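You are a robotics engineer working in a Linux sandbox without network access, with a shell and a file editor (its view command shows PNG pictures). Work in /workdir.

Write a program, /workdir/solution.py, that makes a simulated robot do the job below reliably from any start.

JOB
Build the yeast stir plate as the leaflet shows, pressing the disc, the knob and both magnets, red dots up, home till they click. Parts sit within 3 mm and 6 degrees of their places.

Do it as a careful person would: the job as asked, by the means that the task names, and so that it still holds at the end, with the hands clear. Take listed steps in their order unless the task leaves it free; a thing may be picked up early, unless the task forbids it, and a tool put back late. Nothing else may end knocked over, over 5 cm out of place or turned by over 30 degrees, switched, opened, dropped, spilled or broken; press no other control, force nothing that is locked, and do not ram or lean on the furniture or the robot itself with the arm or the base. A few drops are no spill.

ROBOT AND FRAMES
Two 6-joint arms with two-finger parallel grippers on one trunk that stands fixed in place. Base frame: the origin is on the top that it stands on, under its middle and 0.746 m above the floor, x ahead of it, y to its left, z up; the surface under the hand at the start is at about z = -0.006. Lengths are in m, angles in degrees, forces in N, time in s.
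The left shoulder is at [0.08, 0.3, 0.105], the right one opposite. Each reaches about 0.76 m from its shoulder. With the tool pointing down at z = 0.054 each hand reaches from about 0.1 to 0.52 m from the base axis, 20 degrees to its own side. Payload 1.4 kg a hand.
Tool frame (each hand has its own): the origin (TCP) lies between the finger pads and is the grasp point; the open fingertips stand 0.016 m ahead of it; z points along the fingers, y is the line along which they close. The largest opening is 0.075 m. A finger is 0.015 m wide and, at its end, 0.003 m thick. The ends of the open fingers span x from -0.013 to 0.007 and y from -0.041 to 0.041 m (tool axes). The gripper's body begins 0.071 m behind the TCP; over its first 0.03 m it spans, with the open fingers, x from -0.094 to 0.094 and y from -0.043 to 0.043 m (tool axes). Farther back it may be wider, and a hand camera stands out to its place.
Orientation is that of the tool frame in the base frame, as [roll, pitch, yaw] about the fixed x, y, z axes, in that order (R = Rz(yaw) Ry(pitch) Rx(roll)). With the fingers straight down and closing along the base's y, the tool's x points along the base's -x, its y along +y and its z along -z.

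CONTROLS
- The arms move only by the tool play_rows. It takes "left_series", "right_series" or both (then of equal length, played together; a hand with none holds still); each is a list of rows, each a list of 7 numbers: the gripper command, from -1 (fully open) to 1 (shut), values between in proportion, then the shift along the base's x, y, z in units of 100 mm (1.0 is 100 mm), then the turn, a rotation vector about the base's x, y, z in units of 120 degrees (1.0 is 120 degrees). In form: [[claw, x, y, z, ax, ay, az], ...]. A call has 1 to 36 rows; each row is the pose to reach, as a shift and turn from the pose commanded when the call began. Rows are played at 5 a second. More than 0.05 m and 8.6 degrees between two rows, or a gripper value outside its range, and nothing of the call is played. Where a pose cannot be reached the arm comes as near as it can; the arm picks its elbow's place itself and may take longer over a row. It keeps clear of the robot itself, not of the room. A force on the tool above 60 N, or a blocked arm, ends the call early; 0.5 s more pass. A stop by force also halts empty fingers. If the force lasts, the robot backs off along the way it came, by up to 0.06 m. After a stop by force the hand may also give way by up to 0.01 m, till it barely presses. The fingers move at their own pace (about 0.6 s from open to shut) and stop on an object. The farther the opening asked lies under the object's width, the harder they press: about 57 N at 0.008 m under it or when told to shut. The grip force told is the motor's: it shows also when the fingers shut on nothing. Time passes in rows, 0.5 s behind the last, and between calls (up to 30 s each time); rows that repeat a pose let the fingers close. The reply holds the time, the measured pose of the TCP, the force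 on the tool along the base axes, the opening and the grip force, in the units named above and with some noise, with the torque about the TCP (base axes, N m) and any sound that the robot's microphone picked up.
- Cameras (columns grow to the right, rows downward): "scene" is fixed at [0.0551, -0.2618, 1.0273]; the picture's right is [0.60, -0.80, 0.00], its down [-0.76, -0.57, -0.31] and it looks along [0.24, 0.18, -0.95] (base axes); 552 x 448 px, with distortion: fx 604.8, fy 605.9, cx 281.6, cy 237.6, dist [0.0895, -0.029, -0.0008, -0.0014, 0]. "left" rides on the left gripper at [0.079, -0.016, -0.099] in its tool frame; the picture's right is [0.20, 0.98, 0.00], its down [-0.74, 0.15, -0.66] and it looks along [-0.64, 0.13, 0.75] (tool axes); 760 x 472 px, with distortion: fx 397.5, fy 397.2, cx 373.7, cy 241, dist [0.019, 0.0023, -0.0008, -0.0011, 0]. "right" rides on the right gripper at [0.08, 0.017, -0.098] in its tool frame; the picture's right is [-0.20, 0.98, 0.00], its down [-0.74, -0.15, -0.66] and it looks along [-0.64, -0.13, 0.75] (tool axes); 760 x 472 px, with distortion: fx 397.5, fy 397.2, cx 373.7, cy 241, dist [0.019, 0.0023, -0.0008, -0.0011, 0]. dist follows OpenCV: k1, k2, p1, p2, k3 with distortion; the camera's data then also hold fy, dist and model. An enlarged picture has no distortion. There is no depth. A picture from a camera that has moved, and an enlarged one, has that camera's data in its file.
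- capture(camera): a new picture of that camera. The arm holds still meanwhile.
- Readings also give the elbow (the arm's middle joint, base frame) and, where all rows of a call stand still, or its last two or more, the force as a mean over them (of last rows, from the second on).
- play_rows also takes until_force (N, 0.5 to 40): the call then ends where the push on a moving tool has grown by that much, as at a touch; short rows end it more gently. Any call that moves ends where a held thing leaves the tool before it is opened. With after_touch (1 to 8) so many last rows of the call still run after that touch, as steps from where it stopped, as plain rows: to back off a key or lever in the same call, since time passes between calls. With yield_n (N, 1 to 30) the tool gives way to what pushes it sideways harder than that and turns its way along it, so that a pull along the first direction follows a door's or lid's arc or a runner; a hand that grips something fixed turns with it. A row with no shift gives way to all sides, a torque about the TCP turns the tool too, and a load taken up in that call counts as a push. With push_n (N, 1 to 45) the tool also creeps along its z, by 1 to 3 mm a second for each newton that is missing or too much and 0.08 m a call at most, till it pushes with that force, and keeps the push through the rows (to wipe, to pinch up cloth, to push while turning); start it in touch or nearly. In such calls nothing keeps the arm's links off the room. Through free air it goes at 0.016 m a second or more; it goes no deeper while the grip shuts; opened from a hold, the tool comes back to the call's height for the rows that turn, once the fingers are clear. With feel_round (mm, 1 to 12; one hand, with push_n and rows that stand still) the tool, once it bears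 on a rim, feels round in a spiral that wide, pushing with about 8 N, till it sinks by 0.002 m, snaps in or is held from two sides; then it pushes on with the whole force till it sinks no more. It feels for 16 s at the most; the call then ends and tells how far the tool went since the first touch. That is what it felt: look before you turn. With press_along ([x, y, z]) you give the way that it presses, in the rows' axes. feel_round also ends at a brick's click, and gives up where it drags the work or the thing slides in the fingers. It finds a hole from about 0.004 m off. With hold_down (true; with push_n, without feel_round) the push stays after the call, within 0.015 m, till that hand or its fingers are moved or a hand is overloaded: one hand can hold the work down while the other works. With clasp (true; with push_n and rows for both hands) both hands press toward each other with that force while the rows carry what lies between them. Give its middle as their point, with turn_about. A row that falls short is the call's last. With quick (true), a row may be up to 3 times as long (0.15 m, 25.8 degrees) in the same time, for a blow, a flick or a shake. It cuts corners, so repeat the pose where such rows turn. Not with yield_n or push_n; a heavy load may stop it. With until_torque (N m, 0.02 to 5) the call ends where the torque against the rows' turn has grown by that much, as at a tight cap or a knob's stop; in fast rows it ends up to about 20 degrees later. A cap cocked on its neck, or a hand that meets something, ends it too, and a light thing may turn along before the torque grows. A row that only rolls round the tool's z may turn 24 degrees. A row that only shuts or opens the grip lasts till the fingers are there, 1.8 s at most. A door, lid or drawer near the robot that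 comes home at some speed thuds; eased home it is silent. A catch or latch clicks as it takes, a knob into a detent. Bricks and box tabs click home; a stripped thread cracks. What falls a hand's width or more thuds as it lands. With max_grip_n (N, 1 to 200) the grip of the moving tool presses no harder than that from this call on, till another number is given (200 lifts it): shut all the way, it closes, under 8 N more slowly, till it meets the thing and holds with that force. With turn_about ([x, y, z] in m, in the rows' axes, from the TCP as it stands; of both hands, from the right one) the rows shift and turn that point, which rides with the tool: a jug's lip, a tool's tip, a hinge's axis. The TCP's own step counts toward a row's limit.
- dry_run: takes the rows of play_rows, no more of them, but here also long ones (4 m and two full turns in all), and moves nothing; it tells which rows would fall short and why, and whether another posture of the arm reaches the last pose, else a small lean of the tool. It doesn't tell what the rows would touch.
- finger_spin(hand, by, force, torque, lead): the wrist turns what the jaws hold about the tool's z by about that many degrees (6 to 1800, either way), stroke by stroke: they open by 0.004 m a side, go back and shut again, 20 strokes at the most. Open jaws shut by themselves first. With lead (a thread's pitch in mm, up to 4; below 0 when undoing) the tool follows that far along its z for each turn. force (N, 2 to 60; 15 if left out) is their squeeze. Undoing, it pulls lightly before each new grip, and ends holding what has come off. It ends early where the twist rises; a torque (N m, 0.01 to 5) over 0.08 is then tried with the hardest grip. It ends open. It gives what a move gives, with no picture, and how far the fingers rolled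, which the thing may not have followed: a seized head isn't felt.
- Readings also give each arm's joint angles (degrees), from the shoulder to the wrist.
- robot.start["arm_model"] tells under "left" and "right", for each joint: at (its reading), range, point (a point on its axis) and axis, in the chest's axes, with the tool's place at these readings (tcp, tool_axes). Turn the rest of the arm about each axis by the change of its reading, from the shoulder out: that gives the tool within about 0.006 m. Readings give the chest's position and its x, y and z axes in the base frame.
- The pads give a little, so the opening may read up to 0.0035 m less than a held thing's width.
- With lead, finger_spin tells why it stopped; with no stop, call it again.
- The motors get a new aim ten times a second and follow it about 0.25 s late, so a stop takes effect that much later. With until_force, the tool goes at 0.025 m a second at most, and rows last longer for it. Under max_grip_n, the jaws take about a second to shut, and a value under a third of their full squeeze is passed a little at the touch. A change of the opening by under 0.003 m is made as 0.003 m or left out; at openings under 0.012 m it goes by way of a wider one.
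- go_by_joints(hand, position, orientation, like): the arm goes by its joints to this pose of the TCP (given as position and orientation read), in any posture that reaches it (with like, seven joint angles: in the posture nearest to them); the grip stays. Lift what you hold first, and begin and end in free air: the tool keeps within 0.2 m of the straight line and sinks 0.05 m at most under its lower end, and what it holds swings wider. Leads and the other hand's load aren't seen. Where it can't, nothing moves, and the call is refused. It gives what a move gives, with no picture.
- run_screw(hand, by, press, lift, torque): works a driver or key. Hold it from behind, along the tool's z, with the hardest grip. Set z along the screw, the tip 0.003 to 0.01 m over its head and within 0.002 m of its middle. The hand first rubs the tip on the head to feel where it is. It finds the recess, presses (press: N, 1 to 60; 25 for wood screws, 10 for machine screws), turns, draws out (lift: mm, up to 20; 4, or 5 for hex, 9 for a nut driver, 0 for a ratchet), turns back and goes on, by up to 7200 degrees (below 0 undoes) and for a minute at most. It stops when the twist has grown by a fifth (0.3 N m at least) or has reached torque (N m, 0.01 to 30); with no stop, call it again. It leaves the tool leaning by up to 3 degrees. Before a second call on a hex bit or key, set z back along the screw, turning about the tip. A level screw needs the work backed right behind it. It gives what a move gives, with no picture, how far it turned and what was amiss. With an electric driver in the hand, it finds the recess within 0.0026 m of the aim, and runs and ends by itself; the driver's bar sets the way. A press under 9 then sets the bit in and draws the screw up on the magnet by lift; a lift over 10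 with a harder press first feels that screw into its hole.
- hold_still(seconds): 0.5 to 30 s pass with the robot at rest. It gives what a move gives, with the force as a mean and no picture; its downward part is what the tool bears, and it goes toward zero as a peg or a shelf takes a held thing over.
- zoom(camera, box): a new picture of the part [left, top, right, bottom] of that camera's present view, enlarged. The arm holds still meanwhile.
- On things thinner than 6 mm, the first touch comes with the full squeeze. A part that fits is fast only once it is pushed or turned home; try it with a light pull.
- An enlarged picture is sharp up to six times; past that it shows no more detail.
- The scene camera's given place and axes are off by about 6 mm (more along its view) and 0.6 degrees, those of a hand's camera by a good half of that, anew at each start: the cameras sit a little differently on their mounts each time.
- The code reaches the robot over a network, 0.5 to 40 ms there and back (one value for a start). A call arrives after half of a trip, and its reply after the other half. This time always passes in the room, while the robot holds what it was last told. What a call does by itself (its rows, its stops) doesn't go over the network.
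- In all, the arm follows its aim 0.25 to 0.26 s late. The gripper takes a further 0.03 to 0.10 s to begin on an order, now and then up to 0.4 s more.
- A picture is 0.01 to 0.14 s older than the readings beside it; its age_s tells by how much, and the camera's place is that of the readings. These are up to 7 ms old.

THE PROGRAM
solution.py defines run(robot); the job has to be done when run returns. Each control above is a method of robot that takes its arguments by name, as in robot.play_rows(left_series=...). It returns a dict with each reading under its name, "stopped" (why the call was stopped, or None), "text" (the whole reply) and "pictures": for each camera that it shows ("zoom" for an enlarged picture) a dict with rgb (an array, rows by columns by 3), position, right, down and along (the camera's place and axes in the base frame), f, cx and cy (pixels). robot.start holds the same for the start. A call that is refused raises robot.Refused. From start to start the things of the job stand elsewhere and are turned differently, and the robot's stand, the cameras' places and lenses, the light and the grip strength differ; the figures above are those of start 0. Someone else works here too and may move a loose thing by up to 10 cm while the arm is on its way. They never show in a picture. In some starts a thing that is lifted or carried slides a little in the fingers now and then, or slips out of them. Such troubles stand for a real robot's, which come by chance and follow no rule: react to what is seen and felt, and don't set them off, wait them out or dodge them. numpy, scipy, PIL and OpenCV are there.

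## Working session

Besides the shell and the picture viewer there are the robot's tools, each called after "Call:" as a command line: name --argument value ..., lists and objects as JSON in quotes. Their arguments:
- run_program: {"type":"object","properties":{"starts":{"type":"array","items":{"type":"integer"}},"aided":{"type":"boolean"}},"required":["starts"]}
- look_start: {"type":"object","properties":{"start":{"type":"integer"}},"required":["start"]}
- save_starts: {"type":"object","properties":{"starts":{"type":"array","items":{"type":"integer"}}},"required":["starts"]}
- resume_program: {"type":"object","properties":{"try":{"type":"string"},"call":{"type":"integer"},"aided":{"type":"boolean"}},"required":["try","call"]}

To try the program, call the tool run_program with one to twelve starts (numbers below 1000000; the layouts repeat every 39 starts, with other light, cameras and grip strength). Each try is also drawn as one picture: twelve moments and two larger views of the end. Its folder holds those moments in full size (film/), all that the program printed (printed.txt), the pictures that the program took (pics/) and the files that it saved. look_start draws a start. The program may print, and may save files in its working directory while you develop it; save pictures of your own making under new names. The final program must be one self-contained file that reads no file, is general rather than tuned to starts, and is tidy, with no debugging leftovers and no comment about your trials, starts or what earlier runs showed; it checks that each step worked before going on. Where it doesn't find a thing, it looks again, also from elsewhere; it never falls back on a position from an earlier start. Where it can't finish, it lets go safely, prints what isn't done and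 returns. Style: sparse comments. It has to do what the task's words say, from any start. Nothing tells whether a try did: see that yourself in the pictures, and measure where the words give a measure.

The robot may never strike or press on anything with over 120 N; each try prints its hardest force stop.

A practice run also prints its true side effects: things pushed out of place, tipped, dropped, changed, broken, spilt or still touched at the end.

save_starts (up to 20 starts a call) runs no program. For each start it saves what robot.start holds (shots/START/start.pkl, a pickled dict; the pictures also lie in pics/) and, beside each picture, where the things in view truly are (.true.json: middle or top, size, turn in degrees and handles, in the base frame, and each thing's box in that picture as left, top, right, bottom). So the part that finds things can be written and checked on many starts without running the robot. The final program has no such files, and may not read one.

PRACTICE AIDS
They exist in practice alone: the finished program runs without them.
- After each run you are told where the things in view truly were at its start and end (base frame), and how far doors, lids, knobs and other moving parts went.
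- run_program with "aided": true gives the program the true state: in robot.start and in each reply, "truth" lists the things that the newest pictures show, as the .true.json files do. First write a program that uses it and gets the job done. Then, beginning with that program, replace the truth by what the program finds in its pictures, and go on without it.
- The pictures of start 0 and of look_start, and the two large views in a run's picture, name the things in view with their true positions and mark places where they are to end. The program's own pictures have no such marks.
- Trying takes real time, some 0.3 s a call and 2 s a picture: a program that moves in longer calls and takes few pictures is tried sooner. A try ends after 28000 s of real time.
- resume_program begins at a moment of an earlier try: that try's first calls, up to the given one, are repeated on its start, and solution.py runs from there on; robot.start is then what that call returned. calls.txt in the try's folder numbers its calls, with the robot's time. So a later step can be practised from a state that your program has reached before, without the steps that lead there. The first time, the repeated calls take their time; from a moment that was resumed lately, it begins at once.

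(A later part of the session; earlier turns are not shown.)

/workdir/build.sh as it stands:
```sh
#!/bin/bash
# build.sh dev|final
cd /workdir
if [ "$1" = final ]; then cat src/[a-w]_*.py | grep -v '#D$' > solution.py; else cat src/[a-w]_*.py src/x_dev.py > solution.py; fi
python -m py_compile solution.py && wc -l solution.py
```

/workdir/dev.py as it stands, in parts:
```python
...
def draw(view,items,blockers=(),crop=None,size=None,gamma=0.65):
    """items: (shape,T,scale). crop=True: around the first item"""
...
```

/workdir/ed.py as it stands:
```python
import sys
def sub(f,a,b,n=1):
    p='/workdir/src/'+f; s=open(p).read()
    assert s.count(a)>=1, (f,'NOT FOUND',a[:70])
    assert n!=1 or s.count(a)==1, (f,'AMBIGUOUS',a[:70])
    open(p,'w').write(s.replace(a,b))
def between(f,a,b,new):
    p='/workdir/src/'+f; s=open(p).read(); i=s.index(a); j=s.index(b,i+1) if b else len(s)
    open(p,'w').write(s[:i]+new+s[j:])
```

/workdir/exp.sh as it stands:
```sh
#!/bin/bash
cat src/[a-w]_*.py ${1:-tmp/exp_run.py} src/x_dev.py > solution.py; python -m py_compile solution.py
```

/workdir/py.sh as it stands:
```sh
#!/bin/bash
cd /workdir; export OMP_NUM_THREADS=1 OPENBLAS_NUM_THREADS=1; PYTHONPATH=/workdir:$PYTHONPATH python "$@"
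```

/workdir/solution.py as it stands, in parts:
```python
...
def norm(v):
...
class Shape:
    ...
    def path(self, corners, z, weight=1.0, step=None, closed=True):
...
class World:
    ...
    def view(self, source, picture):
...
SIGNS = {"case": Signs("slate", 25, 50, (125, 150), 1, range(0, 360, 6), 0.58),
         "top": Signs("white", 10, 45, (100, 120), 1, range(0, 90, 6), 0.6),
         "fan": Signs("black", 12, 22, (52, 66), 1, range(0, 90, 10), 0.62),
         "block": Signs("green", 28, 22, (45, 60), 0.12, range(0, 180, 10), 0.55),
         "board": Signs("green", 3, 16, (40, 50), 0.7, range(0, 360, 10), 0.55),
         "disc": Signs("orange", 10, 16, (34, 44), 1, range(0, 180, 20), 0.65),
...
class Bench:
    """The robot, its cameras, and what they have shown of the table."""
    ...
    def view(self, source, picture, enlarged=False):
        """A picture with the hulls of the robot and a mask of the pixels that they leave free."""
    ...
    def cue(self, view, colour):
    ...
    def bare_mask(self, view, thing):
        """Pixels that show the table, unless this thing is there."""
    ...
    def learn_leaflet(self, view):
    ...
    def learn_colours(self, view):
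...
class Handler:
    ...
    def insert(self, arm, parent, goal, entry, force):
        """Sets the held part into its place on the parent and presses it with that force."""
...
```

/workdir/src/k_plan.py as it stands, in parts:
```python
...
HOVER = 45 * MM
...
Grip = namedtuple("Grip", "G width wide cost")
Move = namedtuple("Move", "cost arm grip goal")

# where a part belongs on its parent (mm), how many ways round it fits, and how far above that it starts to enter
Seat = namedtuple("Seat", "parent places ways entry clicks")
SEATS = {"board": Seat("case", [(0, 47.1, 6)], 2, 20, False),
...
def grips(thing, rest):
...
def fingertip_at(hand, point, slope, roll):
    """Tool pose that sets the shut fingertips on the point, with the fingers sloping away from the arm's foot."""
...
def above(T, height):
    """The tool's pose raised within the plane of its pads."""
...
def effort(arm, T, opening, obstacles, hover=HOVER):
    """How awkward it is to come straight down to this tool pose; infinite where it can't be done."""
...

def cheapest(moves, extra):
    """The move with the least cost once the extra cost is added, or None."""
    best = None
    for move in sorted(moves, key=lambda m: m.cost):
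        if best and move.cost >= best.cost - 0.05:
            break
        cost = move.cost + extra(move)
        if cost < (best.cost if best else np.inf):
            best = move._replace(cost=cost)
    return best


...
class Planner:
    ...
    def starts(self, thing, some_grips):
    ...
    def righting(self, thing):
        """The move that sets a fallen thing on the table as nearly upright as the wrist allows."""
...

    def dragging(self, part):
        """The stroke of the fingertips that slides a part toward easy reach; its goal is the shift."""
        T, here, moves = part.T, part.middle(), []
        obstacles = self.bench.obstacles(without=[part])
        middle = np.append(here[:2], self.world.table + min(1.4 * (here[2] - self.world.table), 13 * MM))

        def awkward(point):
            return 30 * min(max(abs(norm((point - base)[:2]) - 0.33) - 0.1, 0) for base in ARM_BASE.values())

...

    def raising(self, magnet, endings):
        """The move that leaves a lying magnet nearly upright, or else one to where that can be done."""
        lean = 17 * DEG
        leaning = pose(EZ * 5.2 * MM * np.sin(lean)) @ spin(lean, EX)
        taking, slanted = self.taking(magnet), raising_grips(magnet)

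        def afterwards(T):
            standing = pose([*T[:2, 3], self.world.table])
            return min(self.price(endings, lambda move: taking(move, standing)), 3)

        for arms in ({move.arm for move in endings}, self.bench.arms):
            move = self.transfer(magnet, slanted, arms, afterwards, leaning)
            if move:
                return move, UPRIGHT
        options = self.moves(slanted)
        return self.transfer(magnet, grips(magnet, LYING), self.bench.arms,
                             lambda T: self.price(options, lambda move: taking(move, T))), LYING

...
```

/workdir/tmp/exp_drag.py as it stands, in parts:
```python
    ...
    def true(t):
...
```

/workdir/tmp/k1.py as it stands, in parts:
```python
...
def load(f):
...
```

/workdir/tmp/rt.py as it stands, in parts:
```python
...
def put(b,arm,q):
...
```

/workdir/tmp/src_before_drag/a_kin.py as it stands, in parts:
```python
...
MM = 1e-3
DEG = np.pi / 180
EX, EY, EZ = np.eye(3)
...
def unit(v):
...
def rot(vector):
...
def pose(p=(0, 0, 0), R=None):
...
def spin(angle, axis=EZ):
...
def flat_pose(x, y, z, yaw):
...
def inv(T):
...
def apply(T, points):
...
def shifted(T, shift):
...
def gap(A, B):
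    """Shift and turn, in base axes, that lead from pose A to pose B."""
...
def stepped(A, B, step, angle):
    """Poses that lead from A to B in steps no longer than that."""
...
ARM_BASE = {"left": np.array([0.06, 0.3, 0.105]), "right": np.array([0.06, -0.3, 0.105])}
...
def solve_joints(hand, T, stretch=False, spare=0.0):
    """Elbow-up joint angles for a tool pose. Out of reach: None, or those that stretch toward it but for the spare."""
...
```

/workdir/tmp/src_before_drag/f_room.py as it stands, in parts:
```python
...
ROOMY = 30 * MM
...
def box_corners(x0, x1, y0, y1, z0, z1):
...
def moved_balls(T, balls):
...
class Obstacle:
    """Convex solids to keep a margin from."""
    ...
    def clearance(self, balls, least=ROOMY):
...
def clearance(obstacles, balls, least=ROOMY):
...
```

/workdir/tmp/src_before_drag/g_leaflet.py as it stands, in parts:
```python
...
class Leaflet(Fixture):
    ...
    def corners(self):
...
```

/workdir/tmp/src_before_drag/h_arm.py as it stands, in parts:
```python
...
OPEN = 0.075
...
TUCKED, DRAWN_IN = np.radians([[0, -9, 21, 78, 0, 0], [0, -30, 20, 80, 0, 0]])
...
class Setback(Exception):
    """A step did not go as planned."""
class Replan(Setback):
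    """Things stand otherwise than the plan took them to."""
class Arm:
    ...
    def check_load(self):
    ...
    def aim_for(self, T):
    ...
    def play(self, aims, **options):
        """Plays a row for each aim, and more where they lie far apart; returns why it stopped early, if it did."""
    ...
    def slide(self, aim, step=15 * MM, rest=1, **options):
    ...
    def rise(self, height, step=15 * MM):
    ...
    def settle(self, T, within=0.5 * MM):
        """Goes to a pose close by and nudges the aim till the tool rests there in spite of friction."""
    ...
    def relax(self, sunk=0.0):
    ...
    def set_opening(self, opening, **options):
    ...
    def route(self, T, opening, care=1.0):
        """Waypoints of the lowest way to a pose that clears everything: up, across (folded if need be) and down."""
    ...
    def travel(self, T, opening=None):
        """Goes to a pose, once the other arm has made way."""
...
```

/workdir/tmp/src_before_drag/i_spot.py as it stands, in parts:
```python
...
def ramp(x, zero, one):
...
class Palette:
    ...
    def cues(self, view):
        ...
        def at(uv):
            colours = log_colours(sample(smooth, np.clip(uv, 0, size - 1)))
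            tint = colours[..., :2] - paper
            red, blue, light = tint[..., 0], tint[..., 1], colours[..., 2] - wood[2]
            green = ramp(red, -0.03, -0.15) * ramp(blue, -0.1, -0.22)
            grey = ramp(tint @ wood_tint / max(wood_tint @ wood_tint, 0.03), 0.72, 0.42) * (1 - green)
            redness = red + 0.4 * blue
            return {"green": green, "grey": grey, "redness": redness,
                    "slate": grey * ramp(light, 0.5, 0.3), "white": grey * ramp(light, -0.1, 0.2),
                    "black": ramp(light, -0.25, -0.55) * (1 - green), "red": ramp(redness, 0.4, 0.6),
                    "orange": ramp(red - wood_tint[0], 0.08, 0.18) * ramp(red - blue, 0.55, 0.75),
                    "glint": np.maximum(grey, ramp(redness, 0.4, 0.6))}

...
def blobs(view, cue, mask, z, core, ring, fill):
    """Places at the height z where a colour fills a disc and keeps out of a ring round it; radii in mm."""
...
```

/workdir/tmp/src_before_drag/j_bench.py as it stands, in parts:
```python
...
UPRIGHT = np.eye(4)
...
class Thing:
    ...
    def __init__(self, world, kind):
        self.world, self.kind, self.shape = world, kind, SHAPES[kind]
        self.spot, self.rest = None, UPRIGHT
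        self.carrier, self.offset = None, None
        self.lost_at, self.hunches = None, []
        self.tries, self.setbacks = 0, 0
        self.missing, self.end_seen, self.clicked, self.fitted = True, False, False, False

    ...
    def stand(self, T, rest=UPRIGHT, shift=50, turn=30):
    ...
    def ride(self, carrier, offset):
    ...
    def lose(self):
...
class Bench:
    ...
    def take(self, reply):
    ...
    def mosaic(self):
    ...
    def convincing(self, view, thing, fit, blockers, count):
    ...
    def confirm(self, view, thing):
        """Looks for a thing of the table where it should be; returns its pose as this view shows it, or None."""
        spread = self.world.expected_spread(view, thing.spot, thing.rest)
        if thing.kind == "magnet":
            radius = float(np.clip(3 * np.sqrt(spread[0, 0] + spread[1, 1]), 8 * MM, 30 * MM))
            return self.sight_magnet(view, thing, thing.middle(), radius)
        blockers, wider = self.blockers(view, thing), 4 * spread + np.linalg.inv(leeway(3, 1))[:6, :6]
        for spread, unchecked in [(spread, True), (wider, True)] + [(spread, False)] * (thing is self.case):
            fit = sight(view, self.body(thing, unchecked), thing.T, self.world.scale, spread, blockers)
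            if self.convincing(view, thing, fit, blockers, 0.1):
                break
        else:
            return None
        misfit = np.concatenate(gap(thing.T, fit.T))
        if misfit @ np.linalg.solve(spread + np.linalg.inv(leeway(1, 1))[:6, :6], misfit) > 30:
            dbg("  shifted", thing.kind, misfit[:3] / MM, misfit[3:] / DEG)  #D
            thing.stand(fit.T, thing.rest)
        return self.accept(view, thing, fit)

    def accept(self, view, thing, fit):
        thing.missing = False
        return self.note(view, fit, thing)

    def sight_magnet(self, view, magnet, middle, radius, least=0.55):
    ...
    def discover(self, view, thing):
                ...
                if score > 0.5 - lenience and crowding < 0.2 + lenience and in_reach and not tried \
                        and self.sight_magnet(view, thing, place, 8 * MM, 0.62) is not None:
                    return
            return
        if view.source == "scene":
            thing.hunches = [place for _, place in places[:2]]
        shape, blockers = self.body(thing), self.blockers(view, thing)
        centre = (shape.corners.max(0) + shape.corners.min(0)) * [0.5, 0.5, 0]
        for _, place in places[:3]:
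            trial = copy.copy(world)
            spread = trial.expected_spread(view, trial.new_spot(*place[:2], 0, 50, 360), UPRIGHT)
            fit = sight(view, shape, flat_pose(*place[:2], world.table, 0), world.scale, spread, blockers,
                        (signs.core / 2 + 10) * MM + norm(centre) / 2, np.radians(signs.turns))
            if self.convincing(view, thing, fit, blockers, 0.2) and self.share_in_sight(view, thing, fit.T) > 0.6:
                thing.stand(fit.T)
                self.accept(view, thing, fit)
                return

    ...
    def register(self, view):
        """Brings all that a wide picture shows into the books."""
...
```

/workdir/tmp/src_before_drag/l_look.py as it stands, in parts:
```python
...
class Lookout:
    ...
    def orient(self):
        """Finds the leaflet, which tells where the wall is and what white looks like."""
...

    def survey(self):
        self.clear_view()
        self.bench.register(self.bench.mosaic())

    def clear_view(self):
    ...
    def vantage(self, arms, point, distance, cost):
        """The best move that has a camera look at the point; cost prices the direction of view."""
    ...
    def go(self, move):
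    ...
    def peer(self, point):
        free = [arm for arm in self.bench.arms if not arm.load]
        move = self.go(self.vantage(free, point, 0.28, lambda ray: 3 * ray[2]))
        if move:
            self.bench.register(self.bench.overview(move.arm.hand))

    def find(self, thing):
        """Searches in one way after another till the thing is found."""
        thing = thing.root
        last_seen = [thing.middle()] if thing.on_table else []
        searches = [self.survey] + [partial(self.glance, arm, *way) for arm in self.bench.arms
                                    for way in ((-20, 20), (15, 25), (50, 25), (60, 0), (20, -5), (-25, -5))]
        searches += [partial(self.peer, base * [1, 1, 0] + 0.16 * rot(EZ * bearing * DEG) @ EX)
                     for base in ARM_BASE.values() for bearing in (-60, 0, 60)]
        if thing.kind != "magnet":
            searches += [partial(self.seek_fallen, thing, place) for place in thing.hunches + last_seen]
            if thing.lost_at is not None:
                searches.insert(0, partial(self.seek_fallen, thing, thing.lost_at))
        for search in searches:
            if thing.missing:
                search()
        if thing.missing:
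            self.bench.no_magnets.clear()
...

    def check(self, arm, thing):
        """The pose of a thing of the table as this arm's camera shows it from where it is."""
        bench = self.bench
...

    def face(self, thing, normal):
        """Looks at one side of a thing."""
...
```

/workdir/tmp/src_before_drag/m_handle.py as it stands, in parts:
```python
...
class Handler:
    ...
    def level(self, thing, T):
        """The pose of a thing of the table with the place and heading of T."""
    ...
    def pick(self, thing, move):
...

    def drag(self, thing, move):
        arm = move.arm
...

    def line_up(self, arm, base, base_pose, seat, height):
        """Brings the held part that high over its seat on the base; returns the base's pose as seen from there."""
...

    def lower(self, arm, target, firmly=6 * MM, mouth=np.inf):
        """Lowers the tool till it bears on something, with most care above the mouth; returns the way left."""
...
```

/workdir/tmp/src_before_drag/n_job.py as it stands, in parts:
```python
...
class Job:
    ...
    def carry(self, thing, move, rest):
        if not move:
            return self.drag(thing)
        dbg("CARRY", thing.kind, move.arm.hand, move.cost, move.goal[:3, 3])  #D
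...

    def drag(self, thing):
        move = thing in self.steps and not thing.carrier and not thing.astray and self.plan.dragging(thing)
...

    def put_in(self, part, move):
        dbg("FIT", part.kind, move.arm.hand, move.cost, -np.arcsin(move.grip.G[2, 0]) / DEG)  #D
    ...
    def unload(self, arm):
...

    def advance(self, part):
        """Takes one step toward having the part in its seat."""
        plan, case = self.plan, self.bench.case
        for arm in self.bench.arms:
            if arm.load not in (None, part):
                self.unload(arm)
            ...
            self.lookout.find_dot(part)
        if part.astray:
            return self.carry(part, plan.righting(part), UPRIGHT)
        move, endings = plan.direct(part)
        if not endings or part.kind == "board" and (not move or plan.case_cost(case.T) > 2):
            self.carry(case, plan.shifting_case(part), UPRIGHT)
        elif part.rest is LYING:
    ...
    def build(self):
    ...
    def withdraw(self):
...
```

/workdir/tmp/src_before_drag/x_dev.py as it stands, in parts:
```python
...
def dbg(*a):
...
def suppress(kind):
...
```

```bash
cd /workdir && cat > tmp/e1.py <<'E'
from ed import *
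sub('i_spot.py','''                    "orange": ramp(red - wood_tint[0], 0.08, 0.18) * ramp(red - blue, 0.55, 0.75),
''','''                    "orange": warmer * ramp(red - blue, 0.55, 0.75),
''')
sub('i_spot.py','''            redness = red + 0.4 * blue
''','''            redness = red + 0.4 * blue
            warmer = np.maximum(ramp(red - wood_tint[0], 0.08, 0.18), ramp(wood_tint[1] - blue, 0.15, 0.3))
''')
E
./build.sh dev; cp solution.py tmp/old_sol.py; ./py.sh tmp/e1.py && ./build.sh dev
cat > tmp/dc.py <<'E'
import pickle,sys,json,glob,importlib
sys.path.insert(0,'/workdir'); sys.path.insert(0,'/workdir/tmp')
import numpy as np
from multiprocessing import Pool
import solution as N, old_sol as O
def one(n):
    out=[]
    st=pickle.load(open(f'/workdir/shots/{n}/start.pkl','rb'))
    tr=json.load(open(glob.glob(f'/workdir/shots/{n}/**/*scene*.true.json',recursive=True)[0])); tr=tr if isinstance(tr,list) else tr['things']
    d=[t for t in tr if t['name']=='magnet disc']
    if not d: return f"{n} none"
    for S in (O,N):
        S.dbg=lambda *a:None
        class R:
            start=st
            class Refused(Exception): pass
        b=S.Bench(R()); v=b.view("scene",st["pictures"]["scene"])
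        b.leaflet_score=-1; b.learn_leaflet(v)
        b.learn_colours(v)
        sg=S.SIGNS['disc']
        pl=S.blobs(v,b.cue(v,'orange'),b.bare_mask(v,b.disc) if b.leaflet_score>S.LEAFLET_SURE else v.mask,b.world.table+0.01,*sg[2:5])
        k=[i for i,(s,p) in enumerate(pl) if np.linalg.norm(p[:2]-d[0]['centre'][:2])<0.035]
        out.append(("rank %d %.2f"%(k[0],pl[k[0]][0]) if k else "miss       ")+" n%d other %.2f"%(len(pl),max([s for i,(s,p) in enumerate(pl) if i not in k],default=0)))
    return f"{n:>4} lf {b.leaflet_score:.2f} "+" | ".join(out)
ns=sorted(int(x.split('/')[-1]) for x in glob.glob('/workdir/shots/*'))
with Pool(8) as p:
    for l in p.map(one,ns): print(l)
E
./py.sh tmp/dc.py
```

```text
2887 solution.py
2888 solution.py
   0 lf 0.93 rank 0 0.92 n1 other 0.00 | rank 0 0.92 n1 other 0.00
   1 lf 0.96 rank 0 0.93 n2 other 0.34 | rank 0 0.93 n2 other 0.34
   2 lf 0.93 rank 0 0.91 n2 other 0.18 | rank 0 0.91 n2 other 0.18
   3 lf 0.95 rank 1 0.27 n2 other 0.45 | rank 1 0.27 n2 other 0.45
   4 lf 0.95 rank 0 0.83 n2 other 0.41 | rank 0 0.83 n2 other 0.41
   5 lf 0.95 rank 0 0.90 n2 other 0.36 | rank 0 0.90 n2 other 0.36
   6 lf 0.84 rank 0 0.92 n2 other 0.37 | rank 0 0.93 n2 other 0.37
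   7 lf 0.93 rank 0 0.88 n1 other 0.00 | rank 0 0.88 n1 other 0.00
   8 lf 0.85 rank 0 0.68 n4 other 0.26 | rank 0 0.67 n3 other 0.34
   9 lf 0.96 rank 0 0.93 n1 other 0.00 | rank 0 0.93 n1 other 0.00
  10 lf 0.93 rank 0 0.88 n2 other 0.35 | rank 0 0.88 n2 other 0.35
  11 lf 0.94 rank 0 0.92 n1 other 0.00 | rank 0 0.92 n1 other 0.00
  12 lf 0.96 rank 0 0.90 n2 other 0.16 | rank 0 0.90 n2 other 0.16
  13 lf 0.95 rank 0 0.91 n2 other 0.40 | rank 0 0.91 n2 other 0.40
  14 lf 0.92 rank 0 0.92 n1 other 0.00 | rank 0 0.92 n1 other 0.00
  15 lf 0.90 rank 0 0.90 n1 other 0.00 | rank 0 0.90 n1 other 0.00
  16 lf 0.96 rank 0 0.92 n1 other 0.00 | rank 0 0.92 n1 other 0.00
  17 lf 0.96 rank 0 0.88 n2 other 0.42 | rank 0 0.88 n2 other 0.42
  18 lf 0.79 rank 0 0.91 n1 other 0.00 | rank 0 0.91 n1 other 0.00
  19 lf 0.96 rank 0 0.93 n1 other 0.00 | rank 0 0.93 n1 other 0.00
  20 lf 0.91 rank 0 0.92 n2 other 0.33 | rank 0 0.91 n2 other 0.33
  21 lf 0.94 rank 0 0.93 n2 other 0.18 | rank 0 0.93 n2 other 0.18
  22 lf 0.94 rank 0 0.91 n1 other 0.00 | rank 0 0.91 n1 other 0.00
  23 lf 0.80 rank 0 0.57 n3 other 0.57 | rank 0 0.57 n3 other 0.57
  24 lf 0.89 rank 0 0.93 n2 other 0.33 | rank 0 0.93 n2 other 0.33
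  25 lf 0.94 miss        n2 other 0.18 | miss        n3 other 0.30
  26 lf 0.95 rank 0 0.92 n2 other 0.21 | rank 0 0.92 n2 other 0.21
  27 lf 0.92 rank 0 0.92 n1 other 0.00 | rank 0 0.92 n2 other 0.29
  38 lf 0.92 miss        n0 other 0.00 | rank 0 0.81 n1 other 0.00
  39 lf 0.95 rank 0 0.93 n1 other 0.00 | rank 0 0.92 n1 other 0.00
  40 lf 0.95 rank 0 0.90 n2 other 0.17 | rank 0 0.92 n2 other 0.17
  41 lf 0.97 rank 0 0.93 n2 other 0.18 | rank 0 0.93 n2 other 0.18
  42 lf 0.96 rank 0 0.75 n2 other 0.44 | rank 0 0.75 n2 other 0.44
  43 lf 0.92 rank 0 0.80 n1 other 0.00 | rank 0 0.80 n1 other 0.00
  44 lf 0.95 rank 0 0.92 n2 other 0.23 | rank 0 0.93 n2 other 0.23
  45 lf 0.61 rank 0 0.92 n3 other 0.41 | rank 0 0.92 n4 other 0.65
  46 lf 0.96 rank 0 0.76 n2 other 0.40 | rank 0 0.74 n2 other 0.40
  47 lf 0.74 miss        n1 other 0.65 | miss        n5 other 0.72
  48 lf 0.94 rank 0 0.89 n1 other 0.00 | rank 0 0.91 n1 other 0.00
  49 lf 0.92 rank 0 0.81 n1 other 0.00 | rank 0 0.76 n3 other 0.34
  50 lf 0.94 rank 0 0.83 n2 other 0.30 | rank 0 0.83 n3 other 0.29
  51 lf 0.95 rank 0 0.87 n2 other 0.32 | rank 0 0.87 n2 other 0.32
  52 lf 0.93 rank 0 0.92 n2 other 0.30 | rank 0 0.92 n2 other 0.30
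  53 lf 0.92 rank 0 0.93 n1 other 0.00 | rank 0 0.92 n1 other 0.00
  54 lf 0.91 rank 0 0.91 n1 other 0.00 | rank 0 0.91 n1 other 0.00
  55 lf 0.95 rank 0 0.83 n2 other 0.21 | rank 0 0.92 n2 other 0.21
  56 lf 0.96 rank 0 0.83 n2 other 0.48 | rank 0 0.83 n2 other 0.48
  57 lf 0.90 rank 0 0.89 n2 other 0.22 | rank 0 0.89 n2 other 0.22
  58 lf 0.95 rank 0 0.93 n1 other 0.00 | rank 0 0.93 n1 other 0.00
  59 lf 0.95 rank 0 0.89 n2 other 0.35 | rank 0 0.89 n3 other 0.35
  60 lf 0.95 rank 0 0.90 n2 other 0.22 | rank 0 0.90 n2 other 0.22
  61 lf 0.93 rank 0 0.65 n3 other 0.33 | rank 0 0.65 n3 other 0.33
  62 lf 0.74 rank 0 0.75 n2 other 0.52 | rank 0 0.75 n2 other 0.52
  63 lf 0.91 rank 0 0.92 n2 other 0.23 | rank 0 0.92 n2 other 0.23
  64 lf 0.94 rank 0 0.83 n2 other 0.36 | rank 0 0.83 n2 other 0.36
  65 lf 0.96 rank 0 0.84 n2 other 0.35 | rank 0 0.84 n2 other 0.35
  66 lf 0.93 rank 0 0.92 n1 other 0.00 | rank 0 0.92 n5 other 0.54
  77 lf 0.95 rank 0 0.91 n2 other 0.19 | rank 0 0.91 n2 other 0.19
 103 lf 0.87 rank 0 0.52 n3 other 0.50 | rank 1 0.51 n6 other 0.63
 142 lf 0.91 rank 0 0.62 n3 other 0.41 | rank 1 0.62 n6 other 0.67
 500 lf 0.94 rank 0 0.93 n1 other 0.00 | rank 0 0.93 n1 other 0.00
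 501 lf 0.92 rank 0 0.84 n2 other 0.22 | rank 0 0.84 n2 other 0.22
 502 lf 0.94 rank 0 0.92 n1 other 0.00 | rank 0 0.92 n1 other 0.00
 503 lf 0.88 rank 0 0.70 n2 other 0.00 | rank 0 0.70 n2 other 0.00
 504 lf 0.93 rank 0 0.83 n2 other 0.34 | rank 0 0.83 n2 other 0.34
 505 lf 0.96 rank 0 0.93 n1 other 0.00 | rank 0 0.93 n1 other 0.00
 506 lf 0.94 rank 0 0.90 n2 other 0.36 | rank 0 0.90 n2 other 0.36
 507 lf 0.92 rank 0 0.91 n2 other 0.32 | rank 0 0.91 n2 other 0.32
 508 lf 0.95 rank 0 0.93 n2 other 0.16 | rank 0 0.93 n2 other 0.16
 509 lf 0.97 rank 0 0.92 n1 other 0.00 | rank 0 0.92 n2 other 0.20
 510 lf 0.49 rank 0 0.60 n3 other 0.58 | rank 0 0.60 n3 other 0.58
 511 lf 0.88 rank 0 0.85 n2 other 0.33 | rank 0 0.93 n2 other 0.33
 512 lf 0.91 rank 0 0.83 n1 other 0.00 | rank 0 0.93 n1 other 0.00
 513 lf 0.82 rank 0 0.93 n2 other 0.33 | rank 0 0.93 n2 other 0.33
 514 lf 0.94 rank 0 0.91 n2 other 0.40 | rank 0 0.89 n2 other 0.40
 515 lf 0.87 rank 0 0.77 n1 other 0.00 | rank 0 0.77 n1 other 0.00
```

```bash
cd /workdir && cp -r src tmp/src_before_rake && cat > tmp/e1.py <<'E'
from ed import *
sub('k_plan.py','''Move = namedtuple("Move", "cost arm grip goal")
''','''Move = namedtuple("Move", "cost arm grip goal")
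# the tool's first pose and its shift; grip is that on the top, where the top serves as a rake
Stroke = namedtuple("Stroke", "arm grip start shift")
''')
sub('k_plan.py','''def cheapest(moves, extra):''','''def stroke_effort(stroke, obstacles):
    arm, grip, start, shift = stroke
    opening = grip.width if grip else 0
    cost = effort(arm, start, opening, obstacles, 25 * MM)
    if np.isfinite(cost):
        beyond = shifted(start, 10 * MM * unit(start[:3, 3] - ARM_BASE[arm.hand]))
        cost += effort(arm, shifted(start, shift), opening, obstacles) + 3 * (solve_joints(arm.hand, beyond) is None)
    return cost / 4


def cheapest(moves, extra):''')
between('k_plan.py','    def dragging(self, part):','    def raising(self, magnet, endings):','''    def slides(self, part, obstacles):
        """Free shifts that bring a part toward easy reach: their cost, the point of the part to push, the shift."""
        T, here = part.T, part.middle()
        middle = np.append(here[:2], self.world.table + min(1.4 * (here[2] - self.world.table), 13 * MM))

        def awkward(point):
            return 30 * min(max(abs(norm((point - base)[:2]) - 0.33) - 0.1, 0) for base in ARM_BASE.values())

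        for heading in np.radians(np.arange(0, 360, 15)):
            way, room, options = rot(EZ * heading) @ EX, ROOMY, []
            for length in np.arange(1, 7) * 0.02:
                room = clearance(obstacles, part.balls(shifted(T, length * way)), room)
                if room > 5 * MM and length > 0.03 and awkward(here + length * way) <= max(awkward(here) - 0.5, 0):
                    options.append((awkward(here + length * way) + ramp(room, ROOMY, 0) + 3 * length, length))
            rim = 25 * MM * self.world.scale if part.kind == "top" else ((part.corners() - here) @ way).min()
            for cost, length in sorted(options)[:2]:
                yield cost, middle + rim * way, length * way

    def dragging(self, part, slopes):
        """The stroke of the fingertips, at one of these slopes, that slides a part toward easy reach."""
        obstacles, moves = self.bench.obstacles(without=[part]), []
        arms = [arm for arm in self.bench.arms if norm(part.middle() - ARM_BASE[arm.hand]) < 0.85]
        for (cost, rim, shift), arm, slope, roll in itertools.product(
                self.slides(part, obstacles), arms, slopes, (0, -20, 20, -35, 35, -50, 50, -65, 65, -90, 90)):
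            touch = rim - (5 + 10 * np.cos(slope * DEG) ** 2) * MM * unit(shift)
            extra = (slope + 0.15 * abs(roll)) / 25 + 0.3 * self.jitter * self.random.random()
            moves.append(Move(cost + extra, arm, (touch, slope, roll), shift))

        def stroke(move):
            return Stroke(move.arm, None, fingertip_at(move.arm.hand, *move.grip), move.goal)

        best = cheapest(moves, lambda move: stroke_effort(stroke(move), obstacles))
        dbg("dragging", len(moves), best and best.grip)  #D
        return best and stroke(best)

    def raking(self, part):
        """The stroke with the top, held on edge, that slides a part from beyond the fingers' reach."""
        top, moves = self.bench.top, []
        if part is top or top.carrier or top.missing or top.astray:
            return None
        obstacles, balls = self.bench.obstacles(without=[part, top]), top.balls(UPRIGHT)
        edge, takes = np.array([64, 0, 8.8]) * MM * self.world.scale, self.starts(top, grips(top, UPRIGHT))
        slides = sorted(self.slides(part, obstacles), key=lambda slide: slide[0])[:8]
        for (cost, rim, shift), aside, lean, side in itertools.product(slides, (0, -30, 30), (-12, 0, 12), range(4)):
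            foot = flat_pose(*rim[:2], self.world.table, np.arctan2(*shift[1::-1])) @ pose(np.array([-14, aside, 4]) * MM)
            blade = foot @ spin((90 + lean) * DEG, EY) @ pose(-edge) @ spin(side * np.pi / 2)
            moves += [take._replace(cost=cost + take.cost / 4 + abs(aside) / 100, goal=(blade, shift)) for take in takes]

        def stroke(move):
            return Stroke(move.arm, move.grip, move.goal[0] @ move.grip.G, move.goal[1])

        def extra(move):
            cost, (blade, shift) = stroke_effort(stroke(move), [*obstacles, table]), move.goal
            swept = (moved_balls(shifted(blade, t * shift), balls) for t in np.linspace(0, 1, 9))
            return cost if np.isfinite(cost) and all(clearance(obstacles, at) > 5 * MM for at in swept) else np.inf

        table = Obstacle(box_corners(-2, 2, -2, 2, -1, self.world.table), 10 * MM)
        best = cheapest(moves, extra)
        dbg("raking", len(moves), best and (best.cost, best.goal[0][2, 2], best.grip.G[2, 0], best.goal[1]))  #D
        return best and stroke(best)

''')
between('m_handle.py','    def drag(self, thing, move):','    def line_up(','''    def draw(self, arm, target, slide):
        """Sets the tool down lightly at the target and draws it along; returns how far it went."""
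        arm.settle(shifted(target, 10 * MM * EZ), 1.5 * MM)
        self.lower(arm, target, 4 * MM, mouth=-np.inf)
        start = arm.T
        shift, turn = gap(arm.read, shifted(arm.aim, -4 * MM * arm.stretch ** 2 * EZ))
        aims = [arm.aim_for(T) for T in [start] * 2 + stepped(start, shifted(start, slide), 4 * MM, DEG)]
        for first in range(0, len(aims), 3):
            shift[2] += 0.7 * max(target[2, 3] - arm.T[2, 3], 0)
            if arm.play([pose(aim[:3, 3] + shift, rot(turn) @ aim[:3, :3]) for aim in aims[first:first + 3]]):
                break
            dbg("    drag", gap(target, arm.T)[0] / MM, gap(target, arm.T)[1] / DEG, shift / MM, arm.force)  #D
        drawn = gap(start, arm.T)[0]
        arm.relax()
        arm.rise(HOVER)
        return drawn

    def drag(self, thing, stroke):
        arm = stroke.arm
        arm.travel(shifted(stroke.start, 25 * MM * EZ), OPEN)
        planned, seen = thing.T, self.level(thing, self.lookout.check(arm, thing))
        if norm(gap(planned, seen)[0]) > 20 * MM:
            raise Replan(f"the {thing.kind} has moved")
        arm.set_opening(0)
        drawn = self.draw(arm, shifted(stroke.start, gap(planned, seen)[0]), stroke.shift)
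        thing.stand(shifted(seen, drawn), thing.rest, 8, 15)
        arm.set_opening(OPEN)
        self.lookout.check(arm, thing)

    def rake(self, thing, stroke):
        arm = stroke.arm
        self.pick(self.bench.top, stroke)
        arm.travel(shifted(stroke.start, 25 * MM * EZ))
        arm.check_load()
        thing.stand(shifted(thing.T, self.draw(arm, stroke.start, stroke.shift)), thing.rest, 15, 15)

''')
between('n_job.py','    def drag(self, thing):','    def put_in(','''    def draw_near(self, thing):
        """Slides a part that no grip reaches; flat fingers, which are apt to slip over it, are the last resort."""
        plan, movable = self.plan, thing in self.steps and not thing.carrier and not thing.astray
        stroke = movable and (plan.dragging(thing, (0, 20, 35, 44, 50, 53, 56, 59)) or plan.raking(thing)
                              or plan.dragging(thing, range(62, 76, 3)))
        if not stroke:
            if thing.astray and not thing.holder:
                thing.lose()
            raise Setback(f"no grip reaches the {thing.kind}")
        dbg("DRAG", thing.kind, stroke.arm.hand, stroke.shift, "RAKE" if stroke.grip else "")  #D
        if stroke.grip:
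            self.handler.rake(thing, stroke)
            self.unload(stroke.arm)
            self.lookout.face(thing, EZ)
        else:
            self.handler.drag(thing, stroke)

''')
sub('n_job.py','return self.drag(thing)','return self.draw_near(thing)')
sub('n_job.py','''        if part.astray:
            return self.carry(part, plan.righting(part), UPRIGHT)
''','''        if part.astray:
            return self.carry(part, plan.righting(part), UPRIGHT)
        if part is self.bench.top and self.within_reach(part) and not self.within_reach(self.bench.knob):
            return self.draw_near(self.bench.knob)
''')
sub('n_job.py','''    def advance(self, part):''','''    def within_reach(self, part):
        self.lookout.find(part)
        return part.astray or bool(self.plan.starts(part, grips(part, UPRIGHT)))

    def advance(self, part):''')
# searching
sub('j_bench.py','self.lost_at, self.hunches = None, []','self.lost_at, self.glimpse, self.hunches = None, None, []')
sub('j_bench.py','''        for _, place in places[:3]:
            trial''','''        for score, place in places[:3]:
            trial''')
sub('j_bench.py','''                self.accept(view, thing, fit)
                return

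    def discover_fallen''','''                self.accept(view, thing, fit)
                return
            if score == places[0][0] > 0.5 or self.convincing(view, thing, fit, blockers, 0.07):
                thing.glimpse = place

    def discover_fallen''')
between('l_look.py','    def find(self, thing):','    def check(self, arm, thing):','''    def searches(self, thing):
        """The ways to look for a thing, the likeliest first."""
        last_seen, tumbles = [thing.middle()] if thing.on_table else [], thing.kind != "magnet"
        if tumbles and thing.lost_at is not None:
            yield partial(self.seek_fallen, thing, thing.lost_at)
        yield self.survey
        for arm in self.bench.arms:
            yield from (partial(self.glance, arm, *way) for way in ((-20, 20), (15, 25), (50, 25)))
            yield self.scan
            yield from (partial(self.glance, arm, *way) for way in ((60, 0), (20, -5), (-25, -5)))
        for (span, bearings), base in itertools.product(((0.16, (-60, 0, 60)), (0.66, (-30, 0, 30))), ARM_BASE.values()):
            yield from (partial(self.peer, base * [1, 1, 0] + span * rot(EZ * a * DEG) @ EX) for a in bearings)
        if tumbles:
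            yield from (partial(self.seek_fallen, thing, place) for place in thing.hunches + last_seen)

    def find(self, thing):
        """Searches in one way after another, and follows up each glimpse, till the thing is found."""
        thing, followed = thing.root, []
        for search in itertools.takewhile(lambda _: thing.missing, self.searches(thing)):
            with suppress(Setback):
                search()
                glimpse, thing.glimpse = thing.glimpse, None
                if thing.missing and glimpse is not None and all(norm(glimpse - other) > 0.05 for other in followed):
                    followed.append(glimpse)
                    self.peer(glimpse)
        if thing.missing:
            self.bench.no_magnets.clear()
            raise Setback(f"the {thing.kind} is not to be found")

''')
sub('l_look.py','''    def survey(self):
        self.clear_view()
        self.bench.register(self.bench.mosaic())
''','''    def scan(self):
        self.bench.register(self.bench.mosaic())

    def survey(self):
        self.clear_view()
        self.scan()
''')
E
./py.sh tmp/e1.py && ./build.sh dev && cat src/g_leaflet.py | sed -n 55,90p; grep -h "leaflet" runs/060_start*/out.txt | tail -3; ls runs | tail -12
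```

```text
2968 solution.py
    up, shades = 1 - (rows[used] + 0.5) / 15, shades.ravel()[used]
    face = np.column_stack([(columns[used] - 10.5) / 20, up * LEAFLET_RUN, up * LEAFLET_RISE])
    paper = view.rgb.min(2).astype(np.float32)
    per_m = view.focal[0] / norm(view.T[:3, 3] - [0.58, 0, 0.1])

    def match(image, places, yaw, width):
        local = apply(inv(view.T) @ flat_pose(0, 0, table, yaw), face * width) + (places @ view.T[:2, :3])[:, None]
        sampled = cv2.remap(image, view.pixels(local.astype(np.float32)).astype(np.float32), None, cv2.INTER_LINEAR)
        seen, weight = sampled[..., 0], sampled[..., 1]
        count = weight.sum(1, keepdims=True) + 1e-6
        a, b = (v - (v * weight).sum(1, keepdims=True) / count for v in (seen, shades))
        spread = np.sqrt(((a * a + 30) * weight).sum(1) * (b * b * weight).sum(1)) + 1e-6
        return (a * b * weight).sum(1) / spread * np.minimum(count[:, 0] / 150, 1) ** 0.5

    coarse, fine = (np.dstack([cv2.GaussianBlur(paper, (0, 0), blur * per_m), mask]) for blur in (9 * MM, 5 * MM))
    places = level_shifts(0.5, 0.018)[:, :2] * [1, 1.1] + [0.45, 0]
    places = places[(places[:, 0] > 0.2) & (places[:, 0] < 0.8)]
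    guesses = []
    for yaw in np.radians(np.arange(-210, 31, 6)):
        scores = match(coarse, places, yaw, 0.415)
        guesses.append((scores.max(), *places[scores.argmax()], yaw, 0.415))

    def misfit(v):
        return -match(fine, v[None, :2], v[2], v[3])[0] + 10 * (v[3] - 0.415) ** 2

    steps = np.vstack([np.zeros(4), np.diag([0.01, 0.01, 0.05, 0.015])])
    best = min((optimize.minimize(misfit, guess[1:], method="Nelder-Mead", options=dict(
        initial_simplex=guess[1:] + steps, xatol=1e-3, fatol=1e-3)) for guess in sorted(guesses)[-6:]),
        key=lambda result: result.fun)
    return best.x, -best.fun
3|5 leaflet scene [0.45 0.05 0.04 0.45] 0.918
15|15 leaflet scene [0.46 0.04 0.03 0.45] 0.928
16|15 leaflet scene [0.46 0.05 0.03 0.45] 0.927
057_start37
057_start38
058_start27
058_start38
058_start66
058_start77
060_start105
060_start144
060_start240
060_start27
060_start318
060_start66
```

```bash
cd /workdir && cat > tmp/e1.py <<'E'
from ed import *
sub('n_job.py','''        if part is self.bench.top and self.within_reach(part) and not self.within_reach(self.bench.knob):
            return self.draw_near(self.bench.knob)
''','''        if part is bench.top and part.setbacks < 3 and self.within_reach(part) and not self.within_reach(bench.knob):
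            return self.draw_near(bench.knob)  # while the top is still free to serve as a rake
''')
sub('n_job.py','''        plan, case = self.plan, self.bench.case
        for arm in self.bench.arms:
            if arm.load not in (None, part):''','''        bench, plan, case = self.bench, self.plan, self.bench.case
        for arm in bench.arms:
            if arm.load not in (None, part):''')
sub('l_look.py','''        free = [arm for arm in self.bench.arms if not arm.load]
        move = self.go(self.vantage(free, point, 0.28, lambda ray: 3 * ray[2]))
''','''        free, before_wall = [arm for arm in self.bench.arms if not arm.load], apply(inv(self.bench.leaflet.T), point)[1] < 0.07
        move = before_wall and self.go(self.vantage(free, point, 0.28, lambda ray: 3 * ray[2]))
''')
E
./py.sh tmp/e1.py && ./build.sh dev
cat > tmp/rk.py <<'E'
import sys,time; sys.path.insert(0,'/workdir/tmp')
from rt import *
def lay(leaf,items):
    job=Job(R()); b=job.bench
    v=b.view("scene",R.start["pictures"]["scene"])
    b.leaflet=Leaflet(b.world,v,*leaf)
    for k,(x,y,a) in items.items(): getattr(b,k).stand(flat_pose(x,y,0,a*DEG))
    for arm,s in zip(b.arms,(1,-1)): put(b,arm,TUCKED+[s*40*DEG,0,0,0,0,0])
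    return job,b
S.dbg=print
for leaf,items in (((0.46,0.05,0.03,0.45),dict(case=(0.292,-0.27,0),top=(0.53,-0.281,10),block=(0.317,-0.054,0),knob=(0.775,-0.006,0))),
                   ((0.46,0.05,0.03,0.45),dict(case=(0.292,-0.27,0),top=(0.53,-0.281,10),block=(0.317,-0.054,0),knob=(0.8,-0.02,0))),
                   ((0.5,0.18,-0.5,0.42),dict(case=(0.452,-0.162,-30),top=(0.59,0.017,10),block=(0.374,0.064,0),knob=(0.784,-0.123,0)))):
    job,b=lay(leaf,items)
    print("----", len(job.plan.starts(b.knob,grips(b.knob,UPRIGHT))))
    t=time.time(); d=job.plan.dragging(b.knob,(0,20,35,44,50,53,56,59)); print(time.time()-t)
    t=time.time(); r=job.plan.raking(b.knob); print(time.time()-t)
    if r:
        print(r.arm.hand, r.start, r.shift, solve_joints(r.arm.hand,r.start)/DEG, solve_joints(r.arm.hand,shifted(r.start,r.shift))/DEG)
        arm=r.arm; put(b,arm,solve_joints(arm.hand,above(b.top.T@r.grip.G,HOVER))); b.top.ride(arm,inv(r.grip.G)); arm.load=b.top
        print(np.array(arm.route(shifted(r.start,25*MM*EZ),0.058))/DEG)
E
./py.sh tmp/rk.py
```

```text
2968 solution.py
---- 0
dragging 4576 None
0.4072906970977783
raking 17568 (np.float64(8.324068098068238), np.float64(6.123233995736766e-17), np.float64(0.20791169081775931), array([-0.12,  0.  ,  0.  ]))
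1.1225757598876953
right [[-0.21  0.    0.98  0.78]
 [ 0.94  0.26  0.2  -0.04]
 [-0.25  0.97 -0.05  0.06]
 [ 0.    0.    0.    1.  ]] [-0.12  0.    0.  ] [ 18.11  80.5  -52.8  -24.59   6.5   75.67] [ 22.51  53.16   4.65 -54.67  10.9   75.91]
[[  11.91   40.09  -23.88   71.04   11.68 -103.38]
 [  11.91   41.71  -40.34   85.88   11.68 -103.38]
 [  11.91   23.96  -18.87   83.12    7.59 -103.38]
 [  18.11   44.17  -29.49   18.84    4.23   75.67]
 [  18.11   72.8   -56.68  -13.02    6.5    75.67]
 [  18.11   77.54  -52.55  -21.88    6.5    75.67]]
---- 0
dragging 4576 None
0.4042692184448242
raking 17568 None
0.7176566123962402
---- 0
dragging 3872 (array([ 0.79, -0.1 ,  0.01]), 59, 90)
0.3862030506134033
raking 3456 (np.float64(7.151314285025001), np.float64(0.20791169081775934), np.float64(-0.6946583704589973), array([-0.1 , -0.06,  0.  ]))
0.20194292068481445
right [[ 0.23  0.18  0.96  0.78]
 [ 0.96  0.1  -0.25 -0.08]
 [-0.14  0.98 -0.15  0.07]
 [ 0.    0.    0.    1.  ]] [-0.1  -0.06  0.  ] [ 21.6   77.39 -51.7  -15.07  35.76  87.85] [ 19.5   48.78   7.   -45.42  33.69  87.39]
[[ 34.39  53.54 -42.51  37.64  16.67  18.06]
 [ 34.39  56.46 -57.17  49.38  16.67  18.06]
 [ 21.6   73.64 -54.46  -8.57  35.76  87.85]
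 [ 21.6   75.02 -52.65 -11.75  35.76  87.85]]
```

```bash
cd /workdir && cat > tmp/e1.py <<'E'
from ed import *
between('k_plan.py','    def raking(self, part):','    def raising(self, magnet, endings):','''    def raking(self, part):
        """The stroke with the top, held on edge, that slides a part from beyond the fingers' reach."""
        top, table, moves = self.bench.top, self.world.table, []
        if part is top or top.carrier or top.missing or top.astray:
            return None
        for_hand = self.bench.obstacles(without=[top]) + [Obstacle(box_corners(-2, 2, -2, 2, -1, table), 8 * MM)]
        for_blade, balls = self.bench.obstacles(without=[part, top]), top.balls(UPRIGHT)
        edge, takes = np.array([64, 0, 8.8]) * MM * self.world.scale, self.starts(top, grips(top, UPRIGHT))
        slides = sorted(self.slides(part, for_blade), key=lambda slide: slide[0])[:8]
        for (cost, rim, shift), aside, lean, side in itertools.product(slides, (0, -35, 35), (-12, 0, 12), range(4)):
            foot = flat_pose(*rim[:2], table, np.arctan2(*shift[1::-1])) @ pose(np.array([-14, aside, 4]) * MM)
            goal = foot @ spin((90 + lean) * DEG, EY) @ pose(-edge) @ spin(side * np.pi / 2), shift
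            moves += [take._replace(cost=cost + take.cost / 4 + abs(aside) / 200, goal=goal) for take in takes]

        def stroke(move):
            return Stroke(move.arm, move.grip, move.goal[0] @ move.grip.G, move.goal[1])

        def extra(move):
            cost, (blade, shift) = stroke_effort(stroke(move), for_hand), move.goal
            swept = (moved_balls(shifted(blade, t * shift), balls) for t in np.linspace(0, 1, 9))
            return cost if np.isfinite(cost) and all(clearance(for_blade, at) > 5 * MM for at in swept) else np.inf

        best = cheapest(moves, extra)
        dbg("raking", len(moves), best and (best.cost, best.goal[0][2, 2], best.grip.G[2, 0], best.goal[1]))  #D
        return best and stroke(best)

''')
E
./py.sh tmp/e1.py && ./build.sh dev && ./py.sh tmp/rk.py | grep -v "^ \[\|^\[\["
cat > tmp/exp_run.py <<'E'

def run(robot):
    job = Job(robot); bench = job.bench
    job.lookout.orient()
    job.steps = [bench.top, bench.knob]
    job.build(); job.withdraw()
E
./exp.sh
```

```text
2968 solution.py
---- 0
dragging 4576 None
0.4026937484741211
raking 17568 (np.float64(8.01156812787056), np.float64(6.123233995736766e-17), np.float64(0.20791169081775931), array([-0.12,  0.  ,  0.  ]))
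1.0128352642059326
right [[-0.21  0.    0.98  0.78]
---- 0
dragging 4576 None
0.40620946884155273
raking 17568 None
0.7280151844024658
---- 0
dragging 3872 (array([ 0.79, -0.1 ,  0.01]), 59, 90)
0.3766794204711914
raking 3456 (np.float64(7.15604861676693), np.float64(0.20791169081775934), np.float64(-0.6946583704589973), array([-0.1 , -0.06,  0.  ]))
0.2508397102355957
right [[ 0.23  0.18  0.96  0.78]
```

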